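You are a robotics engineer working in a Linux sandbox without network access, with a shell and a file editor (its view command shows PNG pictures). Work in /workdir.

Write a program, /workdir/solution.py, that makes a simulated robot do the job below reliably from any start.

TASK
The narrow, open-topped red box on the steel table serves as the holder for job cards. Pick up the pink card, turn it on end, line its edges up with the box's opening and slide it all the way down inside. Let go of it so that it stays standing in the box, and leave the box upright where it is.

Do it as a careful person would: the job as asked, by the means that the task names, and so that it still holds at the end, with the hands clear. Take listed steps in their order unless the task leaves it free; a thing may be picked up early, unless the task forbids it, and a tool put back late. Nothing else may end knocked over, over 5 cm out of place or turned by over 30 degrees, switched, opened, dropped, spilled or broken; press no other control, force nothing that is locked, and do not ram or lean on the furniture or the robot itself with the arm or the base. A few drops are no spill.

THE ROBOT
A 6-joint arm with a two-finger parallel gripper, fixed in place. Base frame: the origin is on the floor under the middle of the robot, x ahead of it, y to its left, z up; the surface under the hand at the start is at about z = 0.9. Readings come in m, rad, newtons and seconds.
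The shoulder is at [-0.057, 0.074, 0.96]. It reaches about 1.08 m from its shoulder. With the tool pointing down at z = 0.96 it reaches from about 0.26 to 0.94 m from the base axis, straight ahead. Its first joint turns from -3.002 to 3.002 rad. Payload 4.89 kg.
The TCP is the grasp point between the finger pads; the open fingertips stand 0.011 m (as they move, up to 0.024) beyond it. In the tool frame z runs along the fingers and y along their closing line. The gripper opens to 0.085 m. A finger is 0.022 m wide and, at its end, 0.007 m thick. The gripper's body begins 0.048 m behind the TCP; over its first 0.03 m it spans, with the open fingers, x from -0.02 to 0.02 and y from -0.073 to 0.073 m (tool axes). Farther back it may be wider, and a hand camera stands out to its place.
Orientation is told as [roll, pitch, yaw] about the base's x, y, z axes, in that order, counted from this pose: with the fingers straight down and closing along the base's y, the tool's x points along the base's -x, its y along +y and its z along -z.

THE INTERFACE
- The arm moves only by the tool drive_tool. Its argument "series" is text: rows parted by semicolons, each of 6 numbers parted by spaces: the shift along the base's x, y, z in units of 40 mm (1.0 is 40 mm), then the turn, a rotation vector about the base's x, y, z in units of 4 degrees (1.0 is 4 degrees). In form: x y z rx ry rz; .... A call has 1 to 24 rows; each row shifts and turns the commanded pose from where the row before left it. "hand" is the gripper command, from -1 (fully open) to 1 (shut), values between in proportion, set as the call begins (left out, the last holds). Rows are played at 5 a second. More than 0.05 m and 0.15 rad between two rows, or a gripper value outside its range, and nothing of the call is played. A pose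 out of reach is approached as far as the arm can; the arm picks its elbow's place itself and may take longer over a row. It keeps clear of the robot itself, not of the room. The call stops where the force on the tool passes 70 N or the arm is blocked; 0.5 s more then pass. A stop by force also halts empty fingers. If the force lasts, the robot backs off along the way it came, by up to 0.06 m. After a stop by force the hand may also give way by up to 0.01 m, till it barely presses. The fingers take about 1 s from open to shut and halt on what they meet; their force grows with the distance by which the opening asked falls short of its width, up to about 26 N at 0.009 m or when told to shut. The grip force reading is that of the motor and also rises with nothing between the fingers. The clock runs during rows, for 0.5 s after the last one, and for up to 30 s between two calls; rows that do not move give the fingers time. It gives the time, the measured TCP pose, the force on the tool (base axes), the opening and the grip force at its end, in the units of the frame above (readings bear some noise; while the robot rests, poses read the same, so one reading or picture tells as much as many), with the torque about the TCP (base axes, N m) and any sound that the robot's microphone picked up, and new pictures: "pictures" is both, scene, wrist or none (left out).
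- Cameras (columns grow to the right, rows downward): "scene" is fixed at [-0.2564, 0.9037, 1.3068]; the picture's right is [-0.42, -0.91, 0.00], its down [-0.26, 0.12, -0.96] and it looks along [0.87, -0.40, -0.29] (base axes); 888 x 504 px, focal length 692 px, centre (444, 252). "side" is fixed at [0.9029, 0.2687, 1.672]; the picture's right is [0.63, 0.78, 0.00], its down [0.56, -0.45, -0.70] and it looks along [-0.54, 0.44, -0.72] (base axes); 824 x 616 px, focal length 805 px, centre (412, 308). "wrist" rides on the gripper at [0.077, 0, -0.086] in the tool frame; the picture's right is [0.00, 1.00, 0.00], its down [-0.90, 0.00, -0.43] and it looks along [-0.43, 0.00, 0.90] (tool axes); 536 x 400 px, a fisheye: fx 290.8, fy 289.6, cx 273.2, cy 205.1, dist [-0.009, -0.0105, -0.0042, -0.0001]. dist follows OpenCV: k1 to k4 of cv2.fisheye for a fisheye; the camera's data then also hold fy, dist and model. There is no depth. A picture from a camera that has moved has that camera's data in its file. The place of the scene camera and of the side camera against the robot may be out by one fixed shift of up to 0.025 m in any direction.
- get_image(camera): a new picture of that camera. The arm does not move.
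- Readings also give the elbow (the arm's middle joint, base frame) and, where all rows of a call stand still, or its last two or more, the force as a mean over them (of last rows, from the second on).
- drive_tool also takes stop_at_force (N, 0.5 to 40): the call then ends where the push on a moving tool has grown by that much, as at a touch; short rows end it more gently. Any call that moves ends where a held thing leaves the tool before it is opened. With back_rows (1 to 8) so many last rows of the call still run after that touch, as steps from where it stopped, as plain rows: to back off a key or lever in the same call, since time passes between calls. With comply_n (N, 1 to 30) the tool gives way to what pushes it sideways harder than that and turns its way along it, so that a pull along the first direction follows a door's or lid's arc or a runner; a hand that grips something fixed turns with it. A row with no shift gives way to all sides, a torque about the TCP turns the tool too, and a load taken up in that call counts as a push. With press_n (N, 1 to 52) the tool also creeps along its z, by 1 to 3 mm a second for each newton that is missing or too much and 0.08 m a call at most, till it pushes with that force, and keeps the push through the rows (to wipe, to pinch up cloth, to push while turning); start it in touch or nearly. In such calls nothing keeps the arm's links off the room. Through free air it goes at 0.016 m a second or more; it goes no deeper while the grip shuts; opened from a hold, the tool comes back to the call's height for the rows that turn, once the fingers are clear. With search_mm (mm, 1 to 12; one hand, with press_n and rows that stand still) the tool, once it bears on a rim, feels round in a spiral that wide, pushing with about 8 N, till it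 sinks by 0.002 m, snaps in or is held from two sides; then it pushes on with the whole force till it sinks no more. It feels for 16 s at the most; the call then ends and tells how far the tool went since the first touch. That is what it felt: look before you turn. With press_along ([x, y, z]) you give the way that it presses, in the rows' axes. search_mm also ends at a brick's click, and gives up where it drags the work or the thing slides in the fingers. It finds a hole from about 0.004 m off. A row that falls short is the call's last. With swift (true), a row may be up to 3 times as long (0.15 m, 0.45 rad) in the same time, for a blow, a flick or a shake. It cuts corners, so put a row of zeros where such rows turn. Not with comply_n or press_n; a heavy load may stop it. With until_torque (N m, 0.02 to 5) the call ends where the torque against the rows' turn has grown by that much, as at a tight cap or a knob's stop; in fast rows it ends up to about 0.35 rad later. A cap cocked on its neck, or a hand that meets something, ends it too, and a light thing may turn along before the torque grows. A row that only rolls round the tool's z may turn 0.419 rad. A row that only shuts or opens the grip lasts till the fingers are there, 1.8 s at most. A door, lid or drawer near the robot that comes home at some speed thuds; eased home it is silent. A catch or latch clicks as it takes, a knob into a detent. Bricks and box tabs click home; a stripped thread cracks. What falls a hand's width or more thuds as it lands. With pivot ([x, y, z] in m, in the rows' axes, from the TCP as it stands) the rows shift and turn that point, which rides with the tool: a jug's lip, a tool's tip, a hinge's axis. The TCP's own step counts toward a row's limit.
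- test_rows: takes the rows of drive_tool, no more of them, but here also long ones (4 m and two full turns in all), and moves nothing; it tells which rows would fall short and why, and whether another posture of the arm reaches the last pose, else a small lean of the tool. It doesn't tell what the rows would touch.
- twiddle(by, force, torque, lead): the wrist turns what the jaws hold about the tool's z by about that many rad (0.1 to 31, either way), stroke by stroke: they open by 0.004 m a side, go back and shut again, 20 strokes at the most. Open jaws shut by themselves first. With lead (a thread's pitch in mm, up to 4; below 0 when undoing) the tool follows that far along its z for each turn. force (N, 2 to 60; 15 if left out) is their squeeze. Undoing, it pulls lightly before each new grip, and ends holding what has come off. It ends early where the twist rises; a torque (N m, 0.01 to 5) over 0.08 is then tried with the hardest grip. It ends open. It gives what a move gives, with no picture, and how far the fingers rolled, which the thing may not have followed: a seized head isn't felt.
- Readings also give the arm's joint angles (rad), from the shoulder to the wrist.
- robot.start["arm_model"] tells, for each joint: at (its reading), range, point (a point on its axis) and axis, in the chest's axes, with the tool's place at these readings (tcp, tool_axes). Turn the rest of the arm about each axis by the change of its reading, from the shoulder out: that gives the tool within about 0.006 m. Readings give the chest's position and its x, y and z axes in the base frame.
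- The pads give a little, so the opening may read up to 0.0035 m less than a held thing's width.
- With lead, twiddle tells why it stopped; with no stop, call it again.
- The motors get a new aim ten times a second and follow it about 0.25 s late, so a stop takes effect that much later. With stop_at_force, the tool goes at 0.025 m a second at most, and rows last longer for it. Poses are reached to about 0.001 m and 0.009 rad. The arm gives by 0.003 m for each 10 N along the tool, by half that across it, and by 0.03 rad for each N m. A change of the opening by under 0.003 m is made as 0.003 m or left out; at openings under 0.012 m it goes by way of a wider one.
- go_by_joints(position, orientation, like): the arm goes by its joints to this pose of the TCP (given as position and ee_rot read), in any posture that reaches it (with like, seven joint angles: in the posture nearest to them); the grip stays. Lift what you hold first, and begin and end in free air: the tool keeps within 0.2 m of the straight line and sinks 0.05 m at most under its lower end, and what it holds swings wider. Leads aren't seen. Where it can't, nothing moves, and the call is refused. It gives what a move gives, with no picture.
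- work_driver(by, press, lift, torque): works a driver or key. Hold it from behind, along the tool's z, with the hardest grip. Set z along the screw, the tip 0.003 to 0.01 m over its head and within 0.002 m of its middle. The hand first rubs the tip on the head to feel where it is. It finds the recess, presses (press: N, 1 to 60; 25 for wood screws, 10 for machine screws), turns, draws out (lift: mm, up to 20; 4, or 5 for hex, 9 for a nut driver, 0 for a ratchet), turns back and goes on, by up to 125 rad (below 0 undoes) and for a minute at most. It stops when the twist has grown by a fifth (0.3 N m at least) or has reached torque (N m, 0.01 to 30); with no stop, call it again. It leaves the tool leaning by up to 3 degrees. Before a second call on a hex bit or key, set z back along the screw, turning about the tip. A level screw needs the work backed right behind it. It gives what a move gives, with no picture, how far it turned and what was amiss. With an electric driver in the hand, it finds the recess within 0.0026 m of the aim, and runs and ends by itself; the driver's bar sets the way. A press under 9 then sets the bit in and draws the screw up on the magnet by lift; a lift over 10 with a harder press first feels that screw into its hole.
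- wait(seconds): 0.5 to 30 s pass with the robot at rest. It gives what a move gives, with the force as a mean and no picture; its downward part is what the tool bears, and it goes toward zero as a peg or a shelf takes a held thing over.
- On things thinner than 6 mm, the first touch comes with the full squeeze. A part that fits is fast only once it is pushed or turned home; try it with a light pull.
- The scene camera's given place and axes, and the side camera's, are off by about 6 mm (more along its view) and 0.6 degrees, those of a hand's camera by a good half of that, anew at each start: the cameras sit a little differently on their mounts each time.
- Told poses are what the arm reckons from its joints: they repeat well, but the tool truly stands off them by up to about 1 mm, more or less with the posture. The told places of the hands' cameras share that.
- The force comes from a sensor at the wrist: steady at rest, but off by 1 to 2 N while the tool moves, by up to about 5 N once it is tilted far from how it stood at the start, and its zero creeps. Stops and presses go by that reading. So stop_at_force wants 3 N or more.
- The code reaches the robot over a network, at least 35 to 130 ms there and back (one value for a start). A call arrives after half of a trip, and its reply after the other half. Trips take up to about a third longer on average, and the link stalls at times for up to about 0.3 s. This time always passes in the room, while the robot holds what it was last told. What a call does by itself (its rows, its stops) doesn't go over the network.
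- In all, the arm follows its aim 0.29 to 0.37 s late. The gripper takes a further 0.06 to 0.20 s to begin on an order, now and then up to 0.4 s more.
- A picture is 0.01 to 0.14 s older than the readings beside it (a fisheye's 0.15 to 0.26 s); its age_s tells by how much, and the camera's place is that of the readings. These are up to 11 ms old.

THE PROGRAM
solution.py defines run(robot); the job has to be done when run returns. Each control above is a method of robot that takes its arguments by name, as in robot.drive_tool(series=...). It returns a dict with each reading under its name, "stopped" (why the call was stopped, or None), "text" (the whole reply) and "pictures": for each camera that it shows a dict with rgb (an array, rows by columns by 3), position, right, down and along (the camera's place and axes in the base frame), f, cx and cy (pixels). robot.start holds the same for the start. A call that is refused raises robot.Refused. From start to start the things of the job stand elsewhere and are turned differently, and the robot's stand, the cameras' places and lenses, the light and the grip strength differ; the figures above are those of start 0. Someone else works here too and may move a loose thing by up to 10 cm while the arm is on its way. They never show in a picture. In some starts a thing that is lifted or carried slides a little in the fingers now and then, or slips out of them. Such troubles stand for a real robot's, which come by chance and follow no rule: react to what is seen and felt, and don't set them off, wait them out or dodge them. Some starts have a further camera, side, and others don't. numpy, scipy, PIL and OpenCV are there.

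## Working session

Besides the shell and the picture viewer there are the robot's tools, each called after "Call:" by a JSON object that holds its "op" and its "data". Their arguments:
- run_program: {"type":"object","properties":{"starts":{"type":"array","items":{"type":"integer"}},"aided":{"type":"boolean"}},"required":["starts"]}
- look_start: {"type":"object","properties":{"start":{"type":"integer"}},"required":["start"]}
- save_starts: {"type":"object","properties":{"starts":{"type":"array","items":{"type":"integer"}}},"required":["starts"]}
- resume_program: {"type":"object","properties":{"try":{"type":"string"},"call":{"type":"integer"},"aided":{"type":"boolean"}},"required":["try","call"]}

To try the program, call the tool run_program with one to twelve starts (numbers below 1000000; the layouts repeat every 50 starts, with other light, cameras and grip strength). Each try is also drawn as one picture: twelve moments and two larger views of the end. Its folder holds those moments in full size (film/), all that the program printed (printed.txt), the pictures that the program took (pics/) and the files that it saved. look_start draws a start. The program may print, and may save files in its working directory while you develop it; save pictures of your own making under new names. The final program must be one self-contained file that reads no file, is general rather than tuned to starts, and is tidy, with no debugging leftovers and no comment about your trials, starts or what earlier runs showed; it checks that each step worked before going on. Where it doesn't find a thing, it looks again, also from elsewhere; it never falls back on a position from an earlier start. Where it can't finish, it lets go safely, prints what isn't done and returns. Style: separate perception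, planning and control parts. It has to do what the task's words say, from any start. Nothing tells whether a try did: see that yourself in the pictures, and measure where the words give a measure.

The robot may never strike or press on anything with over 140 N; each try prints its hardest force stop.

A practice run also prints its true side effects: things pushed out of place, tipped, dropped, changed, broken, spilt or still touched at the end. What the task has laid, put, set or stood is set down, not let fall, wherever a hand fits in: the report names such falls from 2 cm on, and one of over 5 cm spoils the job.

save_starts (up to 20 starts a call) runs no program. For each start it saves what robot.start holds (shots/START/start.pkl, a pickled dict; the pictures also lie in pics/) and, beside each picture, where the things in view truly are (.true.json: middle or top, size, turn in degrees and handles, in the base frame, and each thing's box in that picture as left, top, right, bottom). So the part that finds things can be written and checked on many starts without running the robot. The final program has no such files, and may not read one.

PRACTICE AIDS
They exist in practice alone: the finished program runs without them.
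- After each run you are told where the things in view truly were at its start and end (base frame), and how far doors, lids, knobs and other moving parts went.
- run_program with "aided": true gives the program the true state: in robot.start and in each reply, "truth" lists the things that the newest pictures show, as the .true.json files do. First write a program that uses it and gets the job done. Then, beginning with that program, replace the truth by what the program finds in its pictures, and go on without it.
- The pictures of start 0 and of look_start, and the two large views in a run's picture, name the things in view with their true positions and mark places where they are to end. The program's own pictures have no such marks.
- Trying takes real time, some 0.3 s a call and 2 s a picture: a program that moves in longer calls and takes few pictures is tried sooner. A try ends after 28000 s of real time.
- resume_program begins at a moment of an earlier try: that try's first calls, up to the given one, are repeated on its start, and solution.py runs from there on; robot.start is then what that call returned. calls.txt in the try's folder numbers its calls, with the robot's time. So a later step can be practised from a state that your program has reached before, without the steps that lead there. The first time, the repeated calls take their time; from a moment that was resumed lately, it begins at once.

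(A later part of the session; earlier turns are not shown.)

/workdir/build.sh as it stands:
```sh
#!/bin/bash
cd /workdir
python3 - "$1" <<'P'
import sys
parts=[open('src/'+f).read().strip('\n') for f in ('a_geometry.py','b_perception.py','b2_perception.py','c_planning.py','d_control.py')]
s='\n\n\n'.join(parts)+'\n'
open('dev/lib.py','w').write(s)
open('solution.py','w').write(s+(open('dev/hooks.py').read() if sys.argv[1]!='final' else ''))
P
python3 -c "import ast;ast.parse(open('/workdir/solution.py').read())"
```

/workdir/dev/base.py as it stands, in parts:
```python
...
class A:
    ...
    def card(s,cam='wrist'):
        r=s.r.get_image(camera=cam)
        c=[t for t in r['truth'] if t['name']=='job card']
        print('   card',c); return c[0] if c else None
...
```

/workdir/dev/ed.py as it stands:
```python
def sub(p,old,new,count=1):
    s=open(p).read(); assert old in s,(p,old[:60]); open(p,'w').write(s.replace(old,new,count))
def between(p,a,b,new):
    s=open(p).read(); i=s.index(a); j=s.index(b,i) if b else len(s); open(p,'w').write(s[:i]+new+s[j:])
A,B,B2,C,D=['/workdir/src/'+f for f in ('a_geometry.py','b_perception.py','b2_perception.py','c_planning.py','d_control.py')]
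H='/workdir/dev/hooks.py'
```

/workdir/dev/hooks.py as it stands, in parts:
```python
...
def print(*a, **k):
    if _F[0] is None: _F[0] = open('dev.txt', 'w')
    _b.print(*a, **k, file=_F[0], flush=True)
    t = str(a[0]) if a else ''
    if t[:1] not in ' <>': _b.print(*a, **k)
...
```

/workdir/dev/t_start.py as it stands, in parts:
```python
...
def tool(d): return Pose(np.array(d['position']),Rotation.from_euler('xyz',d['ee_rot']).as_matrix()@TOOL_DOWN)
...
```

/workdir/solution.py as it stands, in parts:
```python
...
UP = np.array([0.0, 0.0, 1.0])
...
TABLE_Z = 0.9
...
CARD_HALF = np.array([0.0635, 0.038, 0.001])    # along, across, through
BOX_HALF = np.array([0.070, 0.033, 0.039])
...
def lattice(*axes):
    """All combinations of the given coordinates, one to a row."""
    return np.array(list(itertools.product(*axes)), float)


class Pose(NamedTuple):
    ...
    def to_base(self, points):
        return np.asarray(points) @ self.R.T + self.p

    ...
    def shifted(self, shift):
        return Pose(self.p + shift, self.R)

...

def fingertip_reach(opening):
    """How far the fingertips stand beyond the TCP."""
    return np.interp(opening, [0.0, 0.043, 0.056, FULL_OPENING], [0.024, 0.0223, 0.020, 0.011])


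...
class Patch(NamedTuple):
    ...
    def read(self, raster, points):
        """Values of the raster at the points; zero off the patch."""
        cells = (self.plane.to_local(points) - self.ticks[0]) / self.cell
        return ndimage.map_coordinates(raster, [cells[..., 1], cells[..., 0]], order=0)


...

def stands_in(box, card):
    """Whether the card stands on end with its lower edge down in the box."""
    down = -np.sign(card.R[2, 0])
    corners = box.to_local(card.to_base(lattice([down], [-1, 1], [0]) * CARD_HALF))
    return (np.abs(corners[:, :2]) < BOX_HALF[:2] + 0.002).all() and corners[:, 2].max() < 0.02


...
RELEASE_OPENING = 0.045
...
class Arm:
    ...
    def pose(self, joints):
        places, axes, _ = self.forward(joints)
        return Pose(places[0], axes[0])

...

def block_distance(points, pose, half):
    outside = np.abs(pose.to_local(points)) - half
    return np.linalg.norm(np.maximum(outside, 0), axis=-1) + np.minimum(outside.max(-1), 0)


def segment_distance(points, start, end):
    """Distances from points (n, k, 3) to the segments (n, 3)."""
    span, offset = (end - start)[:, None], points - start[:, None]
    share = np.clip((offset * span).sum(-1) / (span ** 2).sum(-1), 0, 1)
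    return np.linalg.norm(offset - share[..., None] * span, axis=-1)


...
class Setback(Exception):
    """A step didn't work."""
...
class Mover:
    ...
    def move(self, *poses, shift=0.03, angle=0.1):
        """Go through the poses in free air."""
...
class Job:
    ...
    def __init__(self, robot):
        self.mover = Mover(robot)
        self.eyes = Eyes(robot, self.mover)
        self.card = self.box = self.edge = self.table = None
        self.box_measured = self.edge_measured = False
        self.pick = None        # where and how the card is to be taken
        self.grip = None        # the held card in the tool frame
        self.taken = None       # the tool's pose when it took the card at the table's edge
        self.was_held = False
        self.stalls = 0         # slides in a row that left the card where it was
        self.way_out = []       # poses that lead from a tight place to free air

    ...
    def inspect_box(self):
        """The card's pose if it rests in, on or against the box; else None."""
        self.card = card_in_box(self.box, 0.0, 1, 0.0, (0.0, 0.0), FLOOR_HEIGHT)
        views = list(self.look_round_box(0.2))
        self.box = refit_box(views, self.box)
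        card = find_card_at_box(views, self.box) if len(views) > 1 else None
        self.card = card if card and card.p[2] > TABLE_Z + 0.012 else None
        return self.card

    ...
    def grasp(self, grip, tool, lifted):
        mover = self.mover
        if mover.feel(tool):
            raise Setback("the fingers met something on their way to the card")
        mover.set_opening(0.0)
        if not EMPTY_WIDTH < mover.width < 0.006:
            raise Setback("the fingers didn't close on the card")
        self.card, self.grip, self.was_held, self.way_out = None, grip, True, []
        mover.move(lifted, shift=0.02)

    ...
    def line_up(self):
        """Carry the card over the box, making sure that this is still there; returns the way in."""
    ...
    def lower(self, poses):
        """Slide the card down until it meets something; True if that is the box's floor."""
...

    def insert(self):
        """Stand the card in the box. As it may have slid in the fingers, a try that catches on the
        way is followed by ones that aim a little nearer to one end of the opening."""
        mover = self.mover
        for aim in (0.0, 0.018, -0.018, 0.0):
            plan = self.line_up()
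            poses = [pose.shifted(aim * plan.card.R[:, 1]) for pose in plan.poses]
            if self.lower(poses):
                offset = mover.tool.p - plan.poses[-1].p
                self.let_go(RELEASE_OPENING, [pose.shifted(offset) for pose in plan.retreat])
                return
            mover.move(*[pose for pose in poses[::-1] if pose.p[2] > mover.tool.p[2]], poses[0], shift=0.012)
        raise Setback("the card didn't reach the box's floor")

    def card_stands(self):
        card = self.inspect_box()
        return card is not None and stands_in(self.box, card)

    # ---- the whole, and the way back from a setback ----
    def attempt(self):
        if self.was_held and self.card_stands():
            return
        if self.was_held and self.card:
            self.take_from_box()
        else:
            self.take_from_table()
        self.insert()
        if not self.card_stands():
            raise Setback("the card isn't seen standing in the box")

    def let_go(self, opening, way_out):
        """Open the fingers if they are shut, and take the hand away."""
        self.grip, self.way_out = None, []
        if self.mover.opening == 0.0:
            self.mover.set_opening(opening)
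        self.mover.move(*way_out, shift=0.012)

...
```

```bash
cd /workdir && for s in 110 173; do echo == $s; cut -c1-200 runs/032_start$s/dev.txt | head -60; done; cat dev/hooks.py
```

```text
== 110
      TRUE job card [ 0.598 -0.216  0.901] yaw 118.0 tilt 0 [0.9, 0.902] 
      TRUE tea box [0.786 0.29  0.903] yaw 119.0 tilt None None 
> attempt
>> take_from_table
>>> spot_things
    #2 picture wrist
    #3 picture side
    #4 picture scene
<<< spot_things cpu 1.6 | card err 1.1 5.0 mm -0.3 deg | box err 6.5 3.4 mm -3.1 deg | edge -  | werr [0. 0.]
>>> survey
    #6 t8.7 rows24  [0.564, -0.1031, 1.0813] F [-0.4, 1.0, 0.2] w 0.0851 0.1  
    #7 t10.6 rows6  [0.5367, -0.1814, 1.0699] F [0.0, 1.3, -0.4] w 0.0851 0.0  
    #9 picture wrist
    #11 t13.5 rows4  [0.4916, -0.2417, 1.0701] F [0.6, 1.2, 0.3] w 0.0851 0.1  
    #13 picture wrist
    #15 t20.8 rows24  [0.627, -0.2553, 1.0774] F [0.0, -0.8, 0.5] w 0.0851 0.0  
    #16 t22.9 rows7  [0.6579, -0.2444, 1.0725] F [0.1, -0.9, 0.6] w 0.0851 0.0  
    #18 picture wrist
    #20 picture wrist
    #22 t27.2 rows4  [0.5889, -0.1892, 1.0717] F [0.8, -1.0, 0.1] w 0.0851 0.1  
    #24 picture wrist
    #26 t30.4 rows4  [0.5186, -0.2448, 1.0722] F [0.0, -0.5, 0.5] w 0.0851 0.1  
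    #28 picture wrist
    #30 t33.6 rows4  [0.4491, -0.1896, 1.0718] F [-0.1, -0.8, 0.2] w 0.0851 0.0  
    #32 picture wrist
    #34 t36.7 rows4  [0.3789, -0.2442, 1.0723] F [0.6, -0.1, 0.0] w 0.0851 0.0  
    #36 picture wrist
<<< survey cpu 2.6 | card err 0.0 -0.3 mm -0.3 deg | box err 6.5 3.4 mm -3.1 deg | edge 0.3300 2.00 depth 0.2601 | werr [0.5746 1.0074]
>>> measure_box
    #38 t42.8 rows18  [0.7089, 0.2079, 1.1471] F [0.3, 1.2, -0.2] w 0.0851 0.0  
    #40 picture wrist
<<< measure_box cpu 0.6 | card err 0.0 -0.3 mm -0.3 deg | box err 1.9 -0.3 mm 0.5 deg | edge 0.3300 2.00 depth 0.2601 | werr [0.5746 1.0074]
>>> bring_to_edge
    plan_approach pick c2.39 y-0.22 yaw2 sl42 s-1 slide cost 3.58 hold 180 (0.598 -0.216 -62) (0.598 -0.216 -62) (0.398 -0.223 2) (0.398 -0.223 2) (0.354 -0.225 2)
>>>> measure_edge
    #42 t51.5 rows15  [0.4795, -0.1898, 1.0698] F [0.4, -0.5, 0.5] w 0.0851 0.0  
    #44 picture wrist
    #46 t54.5 rows4  [0.4266, -0.2425, 1.0698] F [0.6, 0.0, 0.4] w 0.0851 0.0  
    #48 picture wrist
<<<< measure_edge cpu 0.6 | card err 0.0 -0.3 mm -0.3 deg | box err 1.9 -0.3 mm 0.5 deg | edge 0.3299 2.80 depth 0.2568 | werr [0.5746 1.0074]
    plan_approach pick c2.37 y-0.23 yaw3 sl42 s-1 slide cost 3.62 hold 180 (0.598 -0.216 -62) (0.598 -0.216 -62) (0.401 -0.226 3) (0.401 -0.226 3) (0.357 -0.228 3)
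>>>> slide
    #49 t61.6 rows6 {'hand': -0.32} [0.4268, -0.2423, 1.0697] F [0.4, 0.1, 0.2] w 0.0563 0.0  
    #51 t64.6 rows11  [0.6067, -0.2337, 0.9818] F [0.0, 0.1, 0.4] w 0.0563 0.0  
>>>>> card_stayed
    #53 picture wrist
<<<<< card_stayed cpu 0.0 | card err -0.4 -0.4 mm -0.3 deg | box err 1.9 -0.3 mm 0.5 deg | edge 0.3299 2.80 depth 0.2564 | werr [0.5746 1.0074]
    #54 t66.9 rows2  [0.6068, -0.2339, 0.9519] F [0.4, -0.7, 0.3] w 0.0563 0.1  
    #55 t70.0 rows13 {'stop_at_force': 4.0} [0.6072, -0.2337, 0.9226] F [0.6, -0.3, 1.3] w 0.0563 0.9 stopped in row 12: the force on the tool changed by as much as was asked; the commanded pose now l
    #56 t71.9 rows6 {'press_n': 11.0} [0.6073, -0.2337, 0.9222] F [-0.9, 1.3, 11.3] w 0.0568 2.8  
>>>>> card_stayed
    #58 picture wrist
<<<<< card_stayed cpu 0.0 | card err -0.5 -0.3 mm -0.2 deg | box err 1.9 -0.3 mm 0.5 deg | edge 0.3299 2.80 depth 0.2563 | werr [0.5746 1.0074]
>>>>> drag
    #59 t78.6 rows24 {'press_n': 11.0} [0.4297, -0.226, 0.9218] F [3.4, 0.1, 9.3] w 0.0568 1.7  
      TRUE job card [ 0.41  -0.228  0.901] yaw -180.0 tilt 0 [0.9, 0.902] 
    #60 t79.7 rows2 {'press_n': 11.0} [0.4223, -0.2256, 0.9217] F [3.7, -0.3, 10.3] w 0.0571 2.1  
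      TRUE job card [ 0.403 -0.228  0.901] yaw -177.0 tilt 0 [0.9, 0.902] 
<<<<< drag cpu 0.0 | card err -0.6 0.7 mm -0.1 deg | box err 1.9 -0.3 mm 0.5 deg | edge 0.3299 2.80 depth 0.0610 | werr [0.5746 1.0074]
>>>>> card_stayed
== 173
      TRUE job card [0.632 0.033 0.901] yaw -95.0 tilt 0 [0.9, 0.902] 
      TRUE tea box [0.847 0.059 0.903] yaw -87.0 tilt None None 
> attempt
>> take_from_table
>>> spot_things
    #2 picture wrist
    #3 picture side
    #4 picture scene
<<< spot_things cpu 1.6 | card err -0.9 12.5 mm -0.4 deg | box err 11.3 20.2 mm 1.1 deg | edge -  | werr [0. 0.]
>>> survey
    #6 t8.6 rows24  [0.5702, 0.0665, 1.0695] F [-1.4, 1.7, 0.8] w 0.0851 0.0  
    #7 t9.4 rows1  [0.5701, 0.0665, 1.0695] F [-1.4, 1.3, 0.9] w 0.0851 0.1  
    #9 picture wrist
    #11 t12.2 rows4  [0.5253, 0.0067, 1.0695] F [-1.0, 1.5, 0.5] w 0.0851 0.0  
    #13 picture wrist
    #15 t19.4 rows24  [0.6868, 0.009, 1.0732] F [0.6, -0.5, 0.0] w 0.0851 0.1  
    #16 t20.2 rows1  [0.6868, 0.0089, 1.0733] F [0.4, -0.7, -0.1] w 0.0851 0.0  
    #18 picture wrist
    #20 picture wrist
    #22 t24.3 rows4  [0.6173, 0.0627, 1.0729] F [1.1, -0.7, -0.7] w 0.0851 0.0  
    #24 picture wrist
<<< survey cpu 1.3 | card err 0.1 -0.7 mm -0.4 deg | box err 11.3 20.2 mm 1.1 deg | edge 0.3200 -36.00 depth 0.1724 | werr [ 6.1815 -2.0761]
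>>> measure_box
    #26 t28.4 rows9  [0.7493, 0.0806, 1.1534] F [-1.6, 1.7, 1.0] w 0.0851 0.1  
    #28 picture wrist
<<< measure_box cpu 0.6 | card err 0.1 -0.7 mm -0.4 deg | box err 3.0 1.9 mm 0.0 deg | edge 0.3200 -36.00 depth 0.1724 | werr [ 6.1815 -2.0761]
>>> bring_to_edge
    plan_approach pick c2.41 y0.20 yaw-40 sl42 s1 slide cost 3.38 hold 180 (0.632 0.032 -95) (0.714 0.146 -68) (0.623 0.212 -68) (0.594 0.171 -40) (0.558 0.197 -40)
>>>> measure_edge
    #30 t36.0 rows11  [0.6327, 0.1434, 1.0707] F [1.1, 0.9, -0.4] w 0.0851 0.1  
    #32 picture wrist
    #34 t38.7 rows4  [0.5591, 0.1361, 1.0701] F [0.6, 0.4, -1.2] w 0.0851 0.0  
    #36 picture wrist
<<<< measure_edge cpu 0.6 | card err 0.1 -0.7 mm -0.4 deg | box err 3.0 1.9 mm 0.0 deg | edge 0.2554 -42.77 depth 0.1867 | werr [ 6.1815 -2.0761]
    plan_approach pick c1.95 y0.21 yaw-47 sl42 s1 slide cost 3.21 hold 180 (0.632 0.032 -95) (0.727 0.135 -71) (0.634 0.221 -71) (0.600 0.184 -47) (0.568 0.214 -47)
>>>> slide
    #37 t45.6 rows6 {'hand': -0.32} [0.5592, 0.1361, 1.07] F [0.5, 0.6, -0.7] w 0.0562 0.1  
    #39 t48.4 rows10  [0.6297, 0.0113, 0.9821] F [0.1, 0.3, -0.2] w 0.0562 0.1  
>>>>> card_stayed
    #41 picture wrist
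<<<<< card_stayed cpu 0.0 | card err 0.7 0.3 mm -0.4 deg | box err 3.0 1.9 mm 0.0 deg | edge 0.2554 -42.77 depth 0.1865 | werr [ 6.1815 -2.0761]
    #42 t50.8 rows3  [0.6308, 0.0136, 0.9518] F [0.0, 0.0, 0.1] w 0.0562 0.1  
    #43 t53.9 rows13 {'stop_at_force': 4.0} [0.6313, 0.0137, 0.9219] F [0.4, 0.4, 0.8] w 0.0562 0.5 stopped in row 12: the force on the tool changed by as much as was asked; the commanded pose now lie
    #44 t55.7 rows6 {'press_n': 11.0} [0.6315, 0.0137, 0.9213] F [-0.6, 0.7, 11.1] w 0.0577 1.8  
      TRUE job card [0.632 0.032 0.901] yaw -95.0 tilt 0 [0.9, 0.902] 
>>>>> card_stayed
    #46 picture wrist
<<<<< card_stayed cpu 0.0 | card err 1.2 2.2 mm -0.4 deg | box err 3.0 1.9 mm 0.0 deg | edge 0.2554 -42.77 depth 0.1862 | werr [ 6.1815 -2.0761]
>>>>> drag
    #47 t61.8 rows21 {'press_n': 11.0} [0.7327, 0.1146, 0.9209] F [-1.4, -2.6, 10.7] w 0.0585 3.2  
      TRUE job card [0.725 0.131 0.901] yaw -71.0 tilt 0 [0.9, 0.902] 
<<<<< drag cpu 0.0 | card err 0.6 2.9 mm -0.1 deg | box err 3.0 1.9 mm 0.0 deg | edge 0.2554 -42.77 depth 0.1864 | werr [ 6.1815 -2.0761]
>>>>> card_stayed
      TRUE job card [0.725 0.132 0.901] yaw -71.0 tilt 0 [0.9, 0.902] 
    #49 picture wrist
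<<<<< card_stayed cpu 0.0 | card err -0.1 1.5 mm -0.4 deg | box err 3.0 1.9 mm 0.0 deg | edge 0.2554 -42.77 depth 0.1861 | werr [ 6.1815 -2.0761]
>>>>> drag
    #50 t67.4 rows19 {'press_n': 11.0} [0.6437, 0.2018, 0.921] F [2.4, -1.5, 10.2] w 0.0581 3.4  
      TRUE job card [0.638 0.219 0.901] yaw -71.0 tilt 0 [0.9, 0.902] 
<<<<< drag cpu 0.0 | card err -2.0 1.6 mm -0.1 deg | box err 3.0 1.9 mm 0.0 deg | edge 0.2554 -42.77 depth 0.0617 | werr [ 6.1815 -2.0761]


# ---- DEV HOOKS ----
import time as _time, pickle as _pickle, traceback as _tb
np.set_printoptions(precision=4, suppress=True, linewidth=200)
_T = {}
import builtins as _b
_F = [None]
def print(*a, **k):
    if _F[0] is None: _F[0] = open('dev.txt', 'w')
    _b.print(*a, **k, file=_F[0], flush=True)
    t = str(a[0]) if a else ''
    if t[:1] not in ' <>': _b.print(*a, **k)
_LOG = []
class _Proxy:
    def __init__(s, robot):
        s._r = robot; s.start = robot.start; s.Refused = robot.Refused; s._last = {}; s._t = 0; s._n = 0; s._state = {k: robot.start[k] for k in ('position', 'ee_rot', 'gripper_width', 'joint angles', 'time_s')}
        s._truth(robot.start)
    def _truth(s, r):
        for t in r.get('truth') or []:
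            if t['name'] in ('job card', 'tea box'):
                c = np.array(t.get('centre', t.get('top')))
                key = (*np.round(c[:2 if t['name'] == 'tea box' else 3], 4), round(t['yaw'], 1), t.get('tilt') or 0)
                _T[t['name']] = t
                if s._last.get(t['name']) != key:
                    s._last[t['name']] = key
                    print('      TRUE', t['name'], c, 'yaw', t['yaw'], 'tilt', t.get('tilt'), t.get('foot_top_z'), s._inhand(r, t, c))
    def _inhand(s, r, t, c):
        j = _JOB[0]
        if j is None or j.grip is None or t['name'] != 'job card' or 'position' not in r: return ''
        P = Pose(np.array(r['position']), Rotation.from_euler('xyz', r['ee_rot']).as_matrix() @ TOOL_DOWN) @ j.grip
        return 'INHAND %s ext %.3f' % (np.round(1000 * P.to_local(c), 1), 2 * np.abs(P.R[2]) @ CARD_HALF)
    def __getattr__(s, name):
        f = getattr(s._r, name)
        def g(**kw):
            r = f(**kw); s._n += 1
            if name == 'drive_tool':
                o = {k: round(v, 2) for k, v in kw.items() if k not in ('series', 'press_along')}
                print('    #%d t%.1f rows%d' % (s._n, r['time_s'], kw['series'].count(';') + 1), o or '', r['position'], 'F', r['ft_force'], 'w', r['gripper_width'], r['gripper_force'], r['stopped'] or '', r.get('sound') or '')
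            elif name == 'test_rows' and r.get('would fall short'):
                print('    #%d test_rows:' % s._n, str(r['would fall short'])[:200])
            elif name == 'get_image':
                print('    #%d picture' % s._n, kw['camera'])
                _LOG.append(dict(n=s._n, cam=kw['camera'], state=s._state, truth=r.get('truth'), step=list(_STACK), pic=r['pictures'][kw['camera']],
                                 job={k: (None if getattr(_JOB[0], k, None) is None else tuple(getattr(_JOB[0], k))) for k in ('card', 'box', 'edge', 'grip')}, werr=np.array(_JOB[0].eyes.wrist_error)))
            if 'position' in r:
                s._state = {k: r[k] for k in ('position', 'ee_rot', 'gripper_width', 'joint angles', 'time_s')}
            s._truth(r)
            return r
        return g
_STACK = []; _JOB = [None]
def _err(P, name):
    t = _T.get(name)
    if P is None: return '-'
    if t is not None and abs(P.R[2, 2]) < 0.99: return 'err3 %s tilt %.0f' % (np.round(1000 * (P.p - np.array(t['centre'])), 1), np.degrees(np.arccos(abs(P.R[2, 2]))))
    if t is None: return '%s %.1f' % (P.p, np.degrees(P.yaw))
    c = np.array(t.get('centre', t.get('top')))
    return 'err %.1f %.1f mm %.1f deg' % (*(1000 * (P.p - c)[:2]), np.degrees(wrap(P.yaw - np.radians(t['yaw']), np.pi)))
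def _wrap(name):
    f = getattr(Job, name)
    def g(self, *a, **k):
        _JOB[0] = self; t0 = _time.process_time(); _STACK.append(name)
        if name not in _QUIET: print('>' * len(_STACK), name)
        try:
            return f(self, *a, **k)
        finally:
            if name not in _QUIET:
                e = self.edge
                print('<' * len(_STACK), name, 'cpu %.1f' % (_time.process_time() - t0), '| card', _err(self.card, 'job card'), '| box', _err(self.box, 'tea box'),
                      '| edge', '-' if e is None else '%.4f %.2f' % (e.p @ e.R[:, 0], np.degrees(e.yaw)),
                      '' if e is None or self.card is None else 'depth %.4f' % e.to_local(self.card.p)[0], '| werr', 1000 * self.eyes.wrist_error[:2])
            _STACK.pop()
    setattr(Job, name, g)
_QUIET = ('travel', 'travel_to', 'look', 'look_down', 'second_view', 'measure_card', 'edge_known_at', 'ready_to_take', 'insertions', 'holds_card', 'look_round_box', 'card_stands')
for _n, _f in list(vars(Job).items()):
    if callable(_f) and not _n.startswith('_') and not isinstance(_f, (staticmethod, property)):
        _wrap(_n)
def _show(name, fmt):
    f = globals()[name]
    def g(*a, **k):
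        r = f(*a, **k)
        if r is not None:
            print('   ', name, fmt(r, a))
        return r
    globals()[name] = g
0 and _show('plan_slide', lambda r, a: 'cost %.2f hold %.0f ' % (r.cost, np.degrees(r.hold.yaw)) + ' '.join('(%.3f %.3f %.0f)' % (*c.p[:2], np.degrees(c.yaw)) for c in r.cards))
0 and _show('plan_picks', lambda r, a: '%d ' % len(r) + ' '.join('(c%.2f y%.2f yaw%.0f sl%.0f s%d)' % (p.cost, p.card.p[1], np.degrees(p.card.yaw), np.degrees(p.slant), p.side) for p in r[:3]))
_show('plan_approach', lambda r, a: ('-' if r[0] is None else 'pick c%.2f y%.2f yaw%.0f sl%.0f s%d' % (r[0].cost, r[0].card.p[1], np.degrees(r[0].card.yaw), np.degrees(r[0].slant), r[0].side)) + (' none' if r[1] is None else ' slide cost %.2f hold %.0f ' % (r[1].cost, np.degrees(r[1].hold.yaw)) + ' '.join('(%.3f %.3f %.0f)' % (*c.p[:2], np.degrees(c.yaw)) for c in r[1].cards)))
_fc = find_card_at_box
_run = run
def run(robot):
    try:
        _run(_Proxy(robot))
    except Exception:
        print('CRASH ' + _tb.format_exc()[-500:])
    finally:
        c = _T.get('job card')
        if c: _b.print('END tilt', c.get('tilt'), c.get('foot_top_z'))
        for e in _LOG:
            ok, e['pic']['rgb'] = cv2.imencode('.png', np.ascontiguousarray(e['pic']['rgb']))
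        _pickle.dump(dict(log=_LOG, start={k: v for k, v in robot.start.items()}), open('log.pkl', 'wb'))
```

```bash
cd /workdir && grep -n -E "INHAND|Setback|tea box|^> attempt|held thing left|plan_approach|>> (grasp|line_up|lower)" runs/032_start51/dev.txt | cut -c1-190 | sed -n 28,120p
```

```text
183:    #131 t202.1 rows6  [0.274, 0.3937, 0.9279] F [0.1, 0.1, -0.2] w 0.056 0.1 stopped in row 5: the held thing left the tool; the commanded pose is now the measured one 
196:>>> grasp
201:      TRUE job card [0.255 0.394 0.978] yaw 180.0 tilt 0 [0.976, 0.979] INHAND [ 0.  -0.3  0.2] ext 0.002
205:>>> line_up
206:    #146 t231.9 rows24  [0.3704, 0.4264, 0.9979] F [0.5, -2.1, -2.0] w 0.0 22.3 stopped in row 15: the held thing left the tool; the commanded pose is now the measured one 
207:      TRUE job card [0.353 0.336 0.901] yaw 143.0 tilt 0 [0.9, 0.902] INHAND [  -6.4 -117.5  -11.6] ext 0.081
211:Setback: a move was stopped (stopped in row 15: the held thing left the tool; the commanded pose is now the measured one).
220:> attempt
247:    plan_approach pick c2.26 y0.33 yaw-2 sl42 s1 slide cost 0.55 hold 180 (0.353 0.335 -37) (0.353 0.335 -37) (0.303 0.333 -2) (0.303 0.333 -2) (0.259 0.331 -2)
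272:    #192 t293.1 rows6  [0.2776, 0.3316, 0.9281] F [0.1, -0.5, -0.2] w 0.056 0.0 stopped in row 5: the held thing left the tool; the commanded pose is now the measured one 
285:>>> grasp
290:      TRUE job card [0.257 0.333 0.978] yaw 179.0 tilt 0 [0.977, 0.98] INHAND [-0.6  1.  -0.4] ext 0.002
294:>>> line_up
295:    #207 t322.4 rows24  [0.3657, 0.397, 0.9953] F [0.3, -2.1, -3.2] w 0.0 22.2 stopped in row 13: the held thing left the tool; the commanded pose is now the measured one 
296:      TRUE job card [0.349 0.299 0.901] yaw 155.0 tilt 0 [0.9, 0.902] INHAND [ -13.4 -122.3  -19.7] ext 0.068
300:Setback: a move was stopped (stopped in row 13: the held thing left the tool; the commanded pose is now the measured one).
309:> attempt
336:    plan_approach pick c2.34 y0.32 yaw-2 sl42 s1 slide cost 0.51 hold 180 (0.349 0.299 -25) (0.349 0.299 -25) (0.305 0.297 -2) (0.304 0.327 -2) (0.260 0.325 -2)
367:    #256 t386.1 rows6  [0.2781, 0.3253, 0.9282] F [0.0, -0.2, -0.4] w 0.056 0.1 stopped in row 5: the held thing left the tool; the commanded pose is now the measured one 
380:>>> grasp
385:      TRUE job card [0.259 0.328 0.978] yaw 178.0 tilt 0 [0.976, 0.979] INHAND [-0.2  1.5  0.2] ext 0.002
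389:>>> line_up
392:      TRUE job card [0.401 0.385 0.991] yaw 100.0 tilt 84 [0.943, 1.038] INHAND [-0.1  1.9  0.1] ext 0.094
393:    #272 t421.1 rows24  [0.4247, 0.4596, 0.9972] F [0.1, -2.0, -1.8] w 0.0 22.5 stopped in row 14: the held thing left the tool; the commanded pose is now the measured one 
394:      TRUE job card [0.432 0.397 0.901] yaw 62.0 tilt 180 [0.9, 0.902] INHAND [  6.9 -87.6  27.1] ext 0.073
398:Setback: a move was stopped (stopped in row 14: the held thing left the tool; the commanded pose is now the measured one).
407:> attempt
434:    plan_approach pick c2.10 y0.39 yaw-2 sl42 s1 slide cost 1.69 hold 180 (0.434 0.397 -118) (0.434 0.397 -118) (0.301 0.391 -2) (0.301 0.391 -2) (0.257 0.389 -2)
460:    #319 t490.9 rows6  [0.2754, 0.3877, 0.9273] F [-0.1, 0.1, -1.0] w 0.056 0.0 stopped in row 5: the held thing left the tool; the commanded pose is now the measured one 
473:>>> grasp
478:      TRUE job card [0.257 0.389 0.977] yaw 178.0 tilt 180 [0.976, 0.978] INHAND [ 0.7 -0.9 -0.2] ext 0.002
482:>>> line_up
484:      TRUE job card [0.395 0.395 0.992] yaw 95.0 tilt 91 [0.941, 1.043] INHAND [ 0.8 -1.1 -0.4] ext 0.101
486:      TRUE job card [0.414 0.462 0.994] yaw 31.0 tilt 41 [0.945, 1.043] INHAND [ 0.7 -1.1 -0.2] ext 0.098
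488:      TRUE job card [0.529 0.472 1.072] yaw 172.0 tilt 94 [1.009, 1.136] INHAND [ 0.8 -0.8  0.7] ext 0.127
489:      TRUE job card [0.528 0.472 1.072] yaw 173.0 tilt 94 [1.009, 1.136] INHAND [ 0.7 -1.   0. ] ext 0.127
493:      TRUE job card [0.527 0.404 1.072] yaw 174.0 tilt 94 [1.008, 1.135] INHAND [ 0.3 -0.8 -0.5] ext 0.127
495:>>> lower
497:      TRUE job card [0.515 0.407 0.979] yaw 176.0 tilt 94 [0.916, 1.043] INHAND [ 0.6 -0.5  0.4] ext 0.127
499:      TRUE job card [0.512 0.407 0.966] yaw 176.0 tilt 94 [0.903, 1.03] INHAND [ 0.8 -0.8 -0.1] ext 0.127
500:      TRUE job card [0.512 0.407 0.966] yaw 177.0 tilt 94 [0.903, 1.03] INHAND [ 0.8 -0.7 -0.1] ext 0.127
```

```bash
cd /workdir && grep -n -E "INHAND|Setback|tea box|^> attempt|plan_approach|inspect_box|>> (grasp|line_up|lower)" runs/032_start157/dev.txt | cut -c1-190 | sed -n 8,120p; for s in 110 173; do echo == $s; grep -n -B12 -A3 "didn't close" runs/032_start$s/dev.txt | cut -c1-190; done
```

```text
126:>>> line_up
128:      TRUE job card [0.409 0.452 0.985] yaw -73.0 tilt 90 [0.945, 1.026] INHAND [ 0.2 -0.5  0.3] ext 0.081
130:      TRUE job card [0.462 0.543 0.901] yaw -107.0 tilt 180 [0.9, 0.902] INHAND [ 33.3 -87.8  51.5] ext 0.125
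134:Setback: a move was stopped (stopped in row 13: the held thing left the tool; the commanded pose is now the measured one).
143:> attempt
144:>>> inspect_box
152:<<< inspect_box cpu 1.1 | card err3 [ 24.1 -15.   23.7] tilt 9 | box err 0.0 1.6 mm 0.2 deg | edge 0.2584 2.77 depth 0.2527 | werr [2.1087 0.5772]
156:Setback: the card leans on the box with no end free to take.
164:> attempt
165:>>> inspect_box
172:<<< inspect_box cpu 1.0 | card - | box err 0.3 1.5 mm 0.2 deg | edge 0.2584 2.77  | werr [2.1087 0.5772]
190:    plan_approach pick c1.94 y0.50 yaw-1 sl42 s1 slide cost 0.94 hold 180 (0.462 0.543 73) (0.462 0.543 73) (0.293 0.535 -1) (0.294 0.505 -1) (0.250 0.502 -1)
238:>>> grasp
243:      TRUE job card [0.251 0.5   0.978] yaw 178.0 tilt 180 [0.976, 0.979] INHAND [-0.3 -0.7 -0. ] ext 0.002
247:>>> line_up
249:      TRUE job card [0.371 0.429 0.901] yaw 141.0 tilt 180 [0.9, 0.902] INHAND [  7.9 -90.5  -6.6] ext 0.080
253:Setback: a move was stopped (stopped in row 17: the held thing left the tool; the commanded pose is now the measured one).
262:> attempt
263:>>> inspect_box
271:<<< inspect_box cpu 1.2 | card - | box err 0.2 1.7 mm 0.1 deg | edge 0.2584 2.77  | werr [2.1087 0.5772]
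289:    plan_approach pick c1.96 y0.42 yaw-1 sl42 s1 slide cost 0.52 hold 180 (0.371 0.429 -39) (0.371 0.429 -39) (0.298 0.426 -1) (0.298 0.426 -1) (0.254 0.424 -1)
327:>>> grasp
332:      TRUE job card [0.254 0.424 0.977] yaw 178.0 tilt 180 [0.976, 0.979] INHAND [-0.4  1.1 -0.4] ext 0.002
336:>>> line_up
338:      TRUE job card [0.397 0.451 0.986] yaw 110.0 tilt 88 [0.943, 1.028] INHAND [-0.6  1.5 -0.2] ext 0.085
340:      TRUE job card [0.56  0.562 1.054] yaw 62.0 tilt 73 [0.987, 1.121] INHAND [-0.2  1.  -0.3] ext 0.135
342:      TRUE job card [0.677 0.543 1.072] yaw -118.0 tilt 94 [1.008, 1.136] INHAND [0.5 1.7 0.3] ext 0.127
345:      TRUE job card [0.743 0.526 1.072] yaw -113.0 tilt 94 [1.009, 1.136] INHAND [ 0.1  1.4 -0.1] ext 0.127
347:>>> lower
349:      TRUE job card [0.737 0.513 0.98 ] yaw -112.0 tilt 94 [0.916, 1.043] INHAND [-0.4  1.6 -0.2] ext 0.127
351:      TRUE job card [0.737 0.511 0.967] yaw -112.0 tilt 94 [0.903, 1.03] INHAND [-0.6  1.   0.5] ext 0.127
352:      TRUE job card [0.736 0.511 0.967] yaw -111.0 tilt 94 [0.903, 1.03] INHAND [-0.6  1.9  0.3] ext 0.127
361:>>> inspect_box
368:<<< inspect_box cpu 1.1 | card err3 [-0.8 -1.1  0.8] tilt 81 | box err 1.3 1.9 mm 0.1 deg | edge 0.2584 2.77 depth 0.4983 | werr [2.1087 0.5772]
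== 110
76-<<< bring_to_edge cpu 7.1 | card err 0.4 -0.5 mm -0.1 deg | box err 1.9 -0.3 mm 0.5 deg | edge 0.3299 2.80 depth 0.0150 | werr [0.5746 1.0074]
77-    #70 t91.9 rows6 {'hand': 0.58} [0.3868, -0.2256, 1.0723] F [-0.1, -0.5, 0.5] w 0.0185 0.1  
78-    #72 t97.6 rows24  [0.2743, -0.2337, 0.9639] F [-0.6, 1.8, -0.5] w 0.0185 0.0  
79-    #73 t99.9 rows8  [0.2557, -0.2628, 0.9732] F [-1.0, 2.1, -1.1] w 0.0185 0.0  
80-    #74 t101.8 rows6  [0.2566, -0.2627, 0.9026] F [0.0, 2.3, -0.3] w 0.0185 0.2  
81->>> grasp
82-    #75 t106.3 rows19 {'stop_at_force': 4.0} [0.306, -0.237, 0.902] F [-0.8, 2.5, -0.6] w 0.0185 0.1  
83-      TRUE job card [ 0.431 -0.184  0.901] yaw 179.0 tilt 0 [0.9, 0.902] 
84-    #76 t108.6 rows6 {'hand': 1.0} [0.306, -0.237, 0.902] F [-0.8, 2.6, -0.6] w 0.0 31.0  
85-<<< grasp cpu 0.0 | card err -74.6 -42.5 mm 3.9 deg | box err 1.9 -0.3 mm 0.5 deg | edge 0.3299 2.80 depth 0.0150 | werr [0.5746 1.0074]
86-<< take_from_table cpu 12.1 | card err -74.6 -42.5 mm 3.9 deg | box err 1.9 -0.3 mm 0.5 deg | edge 0.3299 2.80 depth 0.0150 | werr [0.5746 1.0074]
87-< attempt cpu 12.1 | card err -74.6 -42.5 mm 3.9 deg | box err 1.9 -0.3 mm 0.5 deg | edge 0.3299 2.80 depth 0.0150 | werr [0.5746 1.0074]
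88:Setback: the fingers didn't close on the card.
89-> put_back
90-< put_back cpu 0.0 | card err -74.6 -42.5 mm 3.9 deg | box err 1.9 -0.3 mm 0.5 deg | edge 0.3299 2.80 depth 0.0150 | werr [0.5746 1.0074]
91-> clear_hand
== 173
84-<<< bring_to_edge cpu 6.4 | card err -0.2 1.1 mm -0.6 deg | box err 3.0 1.9 mm 0.0 deg | edge 0.2554 -42.77 depth 0.0173 | werr [ 6.1815 -2.0761]
85-    #63 t82.5 rows6 {'hand': 0.58} [0.5785, 0.1625, 1.0704] F [0.7, 0.6, -0.7] w 0.0185 0.1  
86-    #65 t88.2 rows24  [0.4979, 0.2361, 0.9881] F [0.2, -3.5, 1.7] w 0.0185 0.0  
87-    #66 t90.8 rows10  [0.5183, 0.3059, 0.9727] F [-0.8, -2.7, 2.3] w 0.0185 0.2  
88-    #67 t92.7 rows6  [0.5182, 0.3058, 0.9025] F [-0.9, -2.3, 2.8] w 0.0185 0.1  
89-      TRUE job card [0.645 0.179 0.901] yaw -43.0 tilt 0 [0.9, 0.902] 
90->>> grasp
91-    #68 t97.1 rows19 {'stop_at_force': 4.0} [0.5373, 0.2529, 0.9022] F [-0.9, -1.8, 2.1] w 0.0185 0.1  
92-    #69 t99.4 rows6 {'hand': 1.0} [0.5372, 0.2529, 0.9022] F [-1.0, -2.1, 2.5] w 0.0 15.0  
93-<<< grasp cpu 0.0 | card err -78.2 32.1 mm -3.6 deg | box err 3.0 1.9 mm 0.0 deg | edge 0.2554 -42.77 depth 0.0173 | werr [ 6.1815 -2.0761]
94-<< take_from_table cpu 10.0 | card err -78.2 32.1 mm -3.6 deg | box err 3.0 1.9 mm 0.0 deg | edge 0.2554 -42.77 depth 0.0173 | werr [ 6.1815 -2.0761]
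95-< attempt cpu 10.0 | card err -78.2 32.1 mm -3.6 deg | box err 3.0 1.9 mm 0.0 deg | edge 0.2554 -42.77 depth 0.0173 | werr [ 6.1815 -2.0761]
96:Setback: the fingers didn't close on the card.
97-> put_back
98-< put_back cpu 0.0 | card err -78.2 32.1 mm -3.6 deg | box err 3.0 1.9 mm 0.0 deg | edge 0.2554 -42.77 depth 0.0173 | werr [ 6.1815 -2.0761]
99-> clear_hand
```

```bash
cd /workdir && python - <<'E'
import re,glob
for f in sorted(glob.glob('runs/0[23]*_start*/dev.txt')):
    w=None; out=[]; last=None
    for l in open(f):
        m=re.search(r' w ([\d.]+) ',l)
        if m and '#' in l: w=float(m.group(1))
        m=re.search(r'INHAND \[(.*?)\]',l)
        if m and w is not None and w>0.0004:
            v=[float(x) for x in m.group(1).split()]
            if max(abs(v[0]),abs(v[1]))>4 and (last is None or abs(v[0]-last[0])+abs(v[1]-last[1])>4):
                out.append((w,v)); last=v
    if out: print(f.split('/')[1],out)
E
ls runs | wc -l
```

```text
020_start52 [(0.0448, [4.5, -2.3, -5.6])]
020_start55 [(0.0024, [0.9, -5.3, -0.3]), (0.0448, [3.4, -12.1, 2.3])]
020_start61 [(0.0449, [3.8, -6.2, 2.9])]
020_start69 [(0.0025, [2.2, -9.4, -0.0]), (0.0025, [8.3, -10.5, -0.2]), (0.0446, [13.2, -22.4, 5.5])]
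020_start76 [(0.0024, [-1.1, -5.1, -0.0]), (0.0447, [2.0, -9.9, 6.5])]
021_start69 [(0.0025, [5.4, -2.1, 0.3]), (0.0025, [9.2, -3.4, -0.1])]
021_start73 [(0.0023, [4.2, -3.2, 0.3])]
021_start79 [(0.001, [-11.9, -58.7, 7.2]), (0.0024, [1.5, -4.4, 0.3])]
027_start51 [(0.0025, [5.2, -0.3, 0.1])]
028_start79 [(0.0024, [4.1, -0.8, -0.1])]
029_start51 [(0.0025, [4.9, -0.8, 0.3])]
030_start114 [(0.0023, [5.2, -2.8, 0.1])]
030_start115 [(0.0024, [4.7, -1.7, -0.4])]
031_start122 [(0.0023, [6.6, -0.6, -0.3])]
031_start123 [(0.0023, [4.5, -0.5, 0.5])]
031_start125 [(0.0023, [5.0, -0.8, 0.4])]
031_start127 [(0.0024, [7.9, -5.0, 0.2])]
032_start153 [(0.0023, [-0.1, -4.2, -0.9])]
032_start173 [(0.0022, [4.9, -0.2, 0.3])]
032_start51 [(0.0017, [-8.3, -54.5, 4.9]), (0.0008, [-13.1, -60.2, 4.2])]
121
```

```bash
cd /workdir && cat dev/mkres.py; sed -n 60,80p runs/032_start51/calls.txt | cut -c1-150; grep -n -A22 "INHAND \[-11.9" runs/021_start79/dev.txt | cut -c1-170 | head -50
```

```text
"""usage: mkres.py run start call [extra python]; appends the job's state at that call to a dev build"""
import sys,subprocess; sys.path.insert(0,'/workdir/dev')
subprocess.run(['/workdir/build.sh','dev'])
from lg import *
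run,s,call=map(int,sys.argv[1:4]); L,st=log(run,s)
e=[e for e in L if e['n']<=call][-1]; P=lambda k: 'None' if e['job'][k] is None else 'Pose(np.array(%r), np.array(%r))'%(e['job'][k].p.tolist(),e['job'][k].R.tolist())
open('/workdir/solution.py','a').write('''
_init = Job.__init__
def _init2(self, robot):
    _JOB[0] = self; self.grip = None
    robot.start['pictures'] = {n: robot._r.get_image(camera=n)['pictures'][n] for n in %r}
    _init(self, robot)
    self.box, self.edge = %s, %s
    self.box_measured = self.edge_measured = self.was_held = True
    self.eyes.wrist_error = np.array(%r); self.mover.opening = round(self.mover.width, 2)
    self.table = TableMap(self.box.p)
    %s
Job.__init__ = _init2
'''%(list(st['pictures']),P('box'),P('edge'),e['werr'].tolist(),(sys.argv[4] if len(sys.argv)>4 else '').replace('GRIP',P('grip'))))
60 85.7 s get_image
61 88.4 s drive_tool
62 88.5 s test_rows
63 94.0 s drive_tool
64 96.8 s drive_tool
65 98.8 s drive_tool
66 103.3 s drive_tool
67 105.9 s drive_tool
68 107.6 s drive_tool
69 108.0 s test_rows
70 113.6 s drive_tool
71 119.1 s drive_tool
72 124.1 s drive_tool
73 125.1 s wait
74 125.2 s get_image
75 125.6 s test_rows
76 128.6 s drive_tool
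77 131.7 s drive_tool
78 132.8 s wait
79 132.8 s get_image
80 134.6 s drive_tool
431:      TRUE job card [0.389 0.349 0.937] yaw 98.0 tilt 72 [0.899, 0.974] INHAND [-11.9 -58.7   7.2] ext 0.106
432-    #310 t440.2 rows24  [0.424, 0.4217, 1.0013] F [0.3, 0.9, 0.2] w 0.0 29.7 stopped in row 8: the held thing left the tool; the commanded pose is now the measured on
433-<<< line_up cpu 0.5 | card - | box err -0.6 -0.7 mm 0.0 deg | edge 0.2571 2.23  | werr [2.3063 0.5921]
434-<< insert cpu 0.5 | card - | box err -0.6 -0.7 mm 0.0 deg | edge 0.2571 2.23  | werr [2.3063 0.5921]
435-< attempt cpu 5.4 | card - | box err -0.6 -0.7 mm 0.0 deg | edge 0.2571 2.23  | werr [2.3063 0.5921]
436-Setback: a move was stopped (stopped in row 8: the held thing left the tool; the commanded pose is now the measured one).
437-> put_back
438-< put_back cpu 0.0 | card - | box err -0.6 -0.7 mm 0.0 deg | edge 0.2571 2.23  | werr [2.3063 0.5921]
439-> clear_hand
440->> let_go
441-    #311 t442.5 rows6 {'hand': 0.58} [0.4239, 0.4217, 1.0011] F [0.1, 1.0, 0.4] w 0.0178 0.0  
442-    #312 t444.2 rows5  [0.4241, 0.4215, 1.0414] F [0.1, 1.3, 0.0] w 0.0178 0.0  
443-<< let_go cpu 0.0 | card - | box err -0.6 -0.7 mm 0.0 deg | edge 0.2571 2.23  | werr [2.3063 0.5921]
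444-< clear_hand cpu 0.0 | card - | box err -0.6 -0.7 mm 0.0 deg | edge 0.2571 2.23  | werr [2.3063 0.5921]
445-> attempt
446->> spot_things
447-    #314 picture wrist
448-    #315 picture side
449-    #316 picture scene
450-<< spot_things cpu 1.1 | card err 0.7 8.0 mm -12.2 deg | box err -0.6 -0.7 mm 0.0 deg | edge 0.2571 2.23 depth 0.1462 | werr [2.3063 0.5921]
451->> look_at_card
452-    #318 t450.1 rows13  [0.4618, 0.3601, 1.0702] F [0.0, -1.3, -0.2] w 0.0178 0.1  
453-    #320 picture wrist
```

```bash
cd /workdir && cp -r src /tmp/src_bak5 && python - <<'E'
import sys
sys.path.insert(0,'dev')
from ed import *
between(D, "    def insert(self):", "    def card_stands(self):", '''    def insert(self):
        """Stand the card in the box. As it may have slid in the fingers, a try that catches on the
        way is followed by ones that aim nearer to one end of the opening. The farthest of them comes
        first if the jaws have closed further, for then they hold only the card's very edge."""
        mover, aims = self.mover, [0.0, 0.018, -0.018, 0.05]
        while aims:
            plan = self.line_up()
            aim = aims.pop(-1 if mover.width < self.held_width - 0.0006 else 0)
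            poses = [pose.shifted(aim * plan.card.R[:, 1]) for pose in plan.poses]
            if self.lower(poses):
                offset = mover.tool.p - plan.poses[-1].p
                self.let_go(RELEASE_OPENING, [pose.shifted(offset) for pose in plan.retreat])
                return
            passed = [pose for pose in poses[:0:-1] if pose.p[2] > mover.tool.p[2]]
            mover.move(*passed, poses[0], shift=0.012)
        raise Setback("the card didn't reach the box's floor")

''')
sub(D, """        self.was_held = False
""", """        self.held_width = None  # the jaws' opening when they last took the card
""")
sub(D, """        self.card, self.grip, self.was_held, self.way_out = None, grip, True, []
""", """        self.card, self.grip, self.held_width, self.way_out = None, grip, mover.width, []
""")
sub(D, """        if self.was_held and self.card_stands():
            return
        if self.was_held and self.card:
""", """        was_held = self.held_width is not None
        if was_held and self.card_stands():
            return
        if was_held and self.card:
""")
sub(D, """        self.card = card if card and card.p[2] > TABLE_Z + 0.012 else None
""", """        self.card = card if card and is_propped(self.box, card) else None
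""")
# block_distance moves to the geometry part
s=open(C).read()
i=s.index("def block_distance"); j=s.index("def segment_distance")
blk=s[i:j]; open(C,'w').write(s[:i]+s[j:])
sub(A, "def fingertip_reach(opening):", blk+"def fingertip_reach(opening):")
sub(B, "def stands_in(box, card):", '''def is_propped(box, card):
    """Whether the card is raised off the table, and close enough to the box to rest on it."""
    face = card.to_base(lattice(np.linspace(-1, 1, 13), np.linspace(-1, 1, 8), [0.0]) * CARD_HALF)
    gap = block_distance(face, box.shifted(BOX_HALF[2] * UP), BOX_HALF).min()
    return card.p[2] > TABLE_Z + 0.012 and gap < 0.02


def stands_in(box, card):''')
sub('/workdir/dev/mkres.py', "self.box_measured = self.edge_measured = self.was_held = True", "self.box_measured = self.edge_measured = True; self.held_width = 0.0025")
E
grep -n was_held src/*.py dev/*.py
python dev/mkres.py 32 51 74 "self.grip = GRIP; self.mover.opening = 0.0; _a = Job.attempt; _first = [1]
    def attempt():
        if _first:
            _first.pop(); self.insert()
            if not self.card_stands(): raise Setback('not standing')
        else: _a(self)
    self.attempt = attempt" && tail -22 solution.py | cut -c1-160
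```

```text
src/d_control.py:452:        was_held = self.held_width is not None
src/d_control.py:453:        if was_held and self.card_stands():
src/d_control.py:455:        if was_held and self.card:
dev/lib.py:1304:        self.was_held = False
dev/lib.py:1536:        self.card, self.grip, self.was_held, self.way_out = None, grip, True, []
dev/lib.py:1622:        if self.was_held and self.card_stands():
dev/lib.py:1624:        if self.was_held and self.card:
        if c: _b.print('END tilt', c.get('tilt'), c.get('foot_top_z'))
        for e in _LOG:
            ok, e['pic']['rgb'] = cv2.imencode('.png', np.ascontiguousarray(e['pic']['rgb']))
        _pickle.dump(dict(log=_LOG, start={k: v for k, v in robot.start.items()}), open('log.pkl', 'wb'))

_init = Job.__init__
def _init2(self, robot):
    _JOB[0] = self; self.grip = None
    robot.start['pictures'] = {n: robot._r.get_image(camera=n)['pictures'][n] for n in ['scene', 'wrist', 'side']}
    _init(self, robot)
    self.box, self.edge = Pose(np.array([0.530797650105838, 0.41135532291792004, 0.9]), np.array([[0.06600608760529444, -0.9978192202994701, 0.0], [0.9978192202
    self.box_measured = self.edge_measured = True; self.held_width = 0.0025
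    self.eyes.wrist_error = np.array([0.0016098024703414386, 0.0021610426537924943, 0.0]); self.mover.opening = round(self.mover.width, 2)
    self.table = TableMap(self.box.p)
    self.grip = Pose(np.array([0.028180502320482616, 0.0, 0.043253430950217976]), np.array([[0.6691306063588582, 0.7431448254773942, -0.0], [0.0, 0.0, 1.0], [0.
    def attempt():
        if _first:
            _first.pop(); self.insert()
            if not self.card_stands(): raise Setback('not standing')
        else: _a(self)
    self.attempt = attempt
Job.__init__ = _init2
```

Call:
{"op": "resume_program", "data": {"try": "runs/032_start51", "call": 74, "aided": true}}

```text
start 51: the program ran to its end; ended at 163 s after 27 calls; force stops 0; side effects: none; picture: runs/033_start51/film.png
truly, at the start (base frame, m): job card middle [0.299, 0.314, 0.901], turned -72.0 degrees; tea box top [0.53, 0.412, 0.903], turned 86.0 degrees; tea box middle [0.53, 0.412, 0.939], turned 86.0 degrees; type plate middle [0.6, 0.237, 0.902], turned 0.0 degrees
truly, at the end (base frame, m): job card middle [0.522, 0.397, 0.954], turned 175.0 degrees; tea box top [0.531, 0.412, 0.903], turned 85.0 degrees; tea box middle [0.531, 0.412, 0.939], turned 85.0 degrees; type plate middle [0.6, 0.237, 0.902], turned 0.0 degrees
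Done: the card stands in the box.
END tilt 54 [0.902, 1.006]
```

```bash
cd /workdir && cut -c1-200 runs/033_start51/dev.txt; ls runs/033_start51/film
```

```text
      TRUE job card [0.526 0.426 1.08 ] yaw 109.0 tilt 87 [1.011, 1.149] 
      TRUE tea box [0.531 0.412 0.903] yaw 85.0 tilt None None 
> insert
>> line_up
    #2 t128.1 rows8  [0.5222, 0.4881, 1.1229] F [-0.2, -0.8, -1.1] w 0.0008 20.4  
      TRUE job card [0.525 0.424 1.08 ] yaw 113.0 tilt 87 [1.012, 1.148] INHAND [ -7.8 -55.8   4.3] ext 0.127
    #4 picture wrist
    #6 t132.6 rows11  [0.5228, 0.42, 1.1237] F [0.2, -1.1, -1.7] w 0.0008 19.9  
      TRUE job card [0.526 0.355 1.081] yaw 113.0 tilt 87 [1.012, 1.149] INHAND [ -7.8 -56.6   4.5] ext 0.127
<< line_up cpu 0.6 | card - | box err -0.2 -0.6 mm 1.2 deg | edge 0.2575 2.48  | werr [1.6098 2.161 ]
>> lower
    #7 t138.2 rows24 {'stop_at_force': 4.0} [0.5238, 0.47, 1.0774] F [-0.2, -1.7, -1.2] w 0.0008 19.8  
      TRUE job card [0.527 0.405 1.034] yaw 113.0 tilt 87 [0.966, 1.103] INHAND [ -7.2 -56.7   4. ] ext 0.127
    #8 t142.6 rows20 {'stop_at_force': 4.0} [0.5107, 0.4719, 1.0143] F [0.1, -1.5, -0.5] w 0.0008 20.1 stopped in row 19: the force on the tool changed by as much as was asked; the commanded pose now 
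      TRUE job card [0.514 0.407 0.971] yaw 113.0 tilt 87 [0.903, 1.039] INHAND [ -7.3 -56.6   4.1] ext 0.127
    #10 picture wrist
<< lower cpu 0.2 | card - | box err -0.2 -0.6 mm 1.2 deg | edge 0.2575 2.48  | werr [1.6098 2.161 ]
>> let_go
    #11 t146.4 rows6 {'hand': -0.06} [0.5107, 0.4719, 1.0143] F [0.2, -1.5, -1.1] w 0.0448 0.0  
      TRUE job card [0.522 0.397 0.954] yaw 175.0 tilt 54 [0.902, 1.006] 
    #12 t149.2 rows10  [0.4903, 0.484, 1.0905] F [0.4, -0.9, -2.0] w 0.0448 0.1  
<< let_go cpu 0.0 | card - | box err -0.2 -0.6 mm 1.2 deg | edge 0.2575 2.48  | werr [1.6098 2.161 ]
< insert cpu 0.8 | card - | box err -0.2 -0.6 mm 1.2 deg | edge 0.2575 2.48  | werr [1.6098 2.161 ]
>> inspect_box
    #14 t153.7 rows18  [0.441, 0.5179, 1.1192] F [-0.7, -0.2, -2.0] w 0.0448 0.0  
    #16 picture wrist
    #18 t157.3 rows8  [0.4147, 0.3771, 1.1336] F [0.1, 0.6, -1.3] w 0.0448 0.0  
    #20 picture wrist
    #22 t162.3 rows15  [0.5747, 0.3047, 1.1366] F [0.3, 0.6, 0.5] w 0.0448 0.0  
    #24 picture wrist
<< inspect_box cpu 1.1 | card err3 [-1.8 -3.6 12.1] tilt 50 | box err 0.8 0.4 mm 0.4 deg | edge 0.2575 2.48 depth 0.2792 | werr [1.6098 2.161 ]
Done: the card stands in the box.
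00_0s.png
01_15s.png
02_26s.png
03_46s.png
04_58s.png
05_70s.png
06_80s.png
07_94s.png
08_114s.png
09_133s.png
10_154s.png
11_163s.png
```

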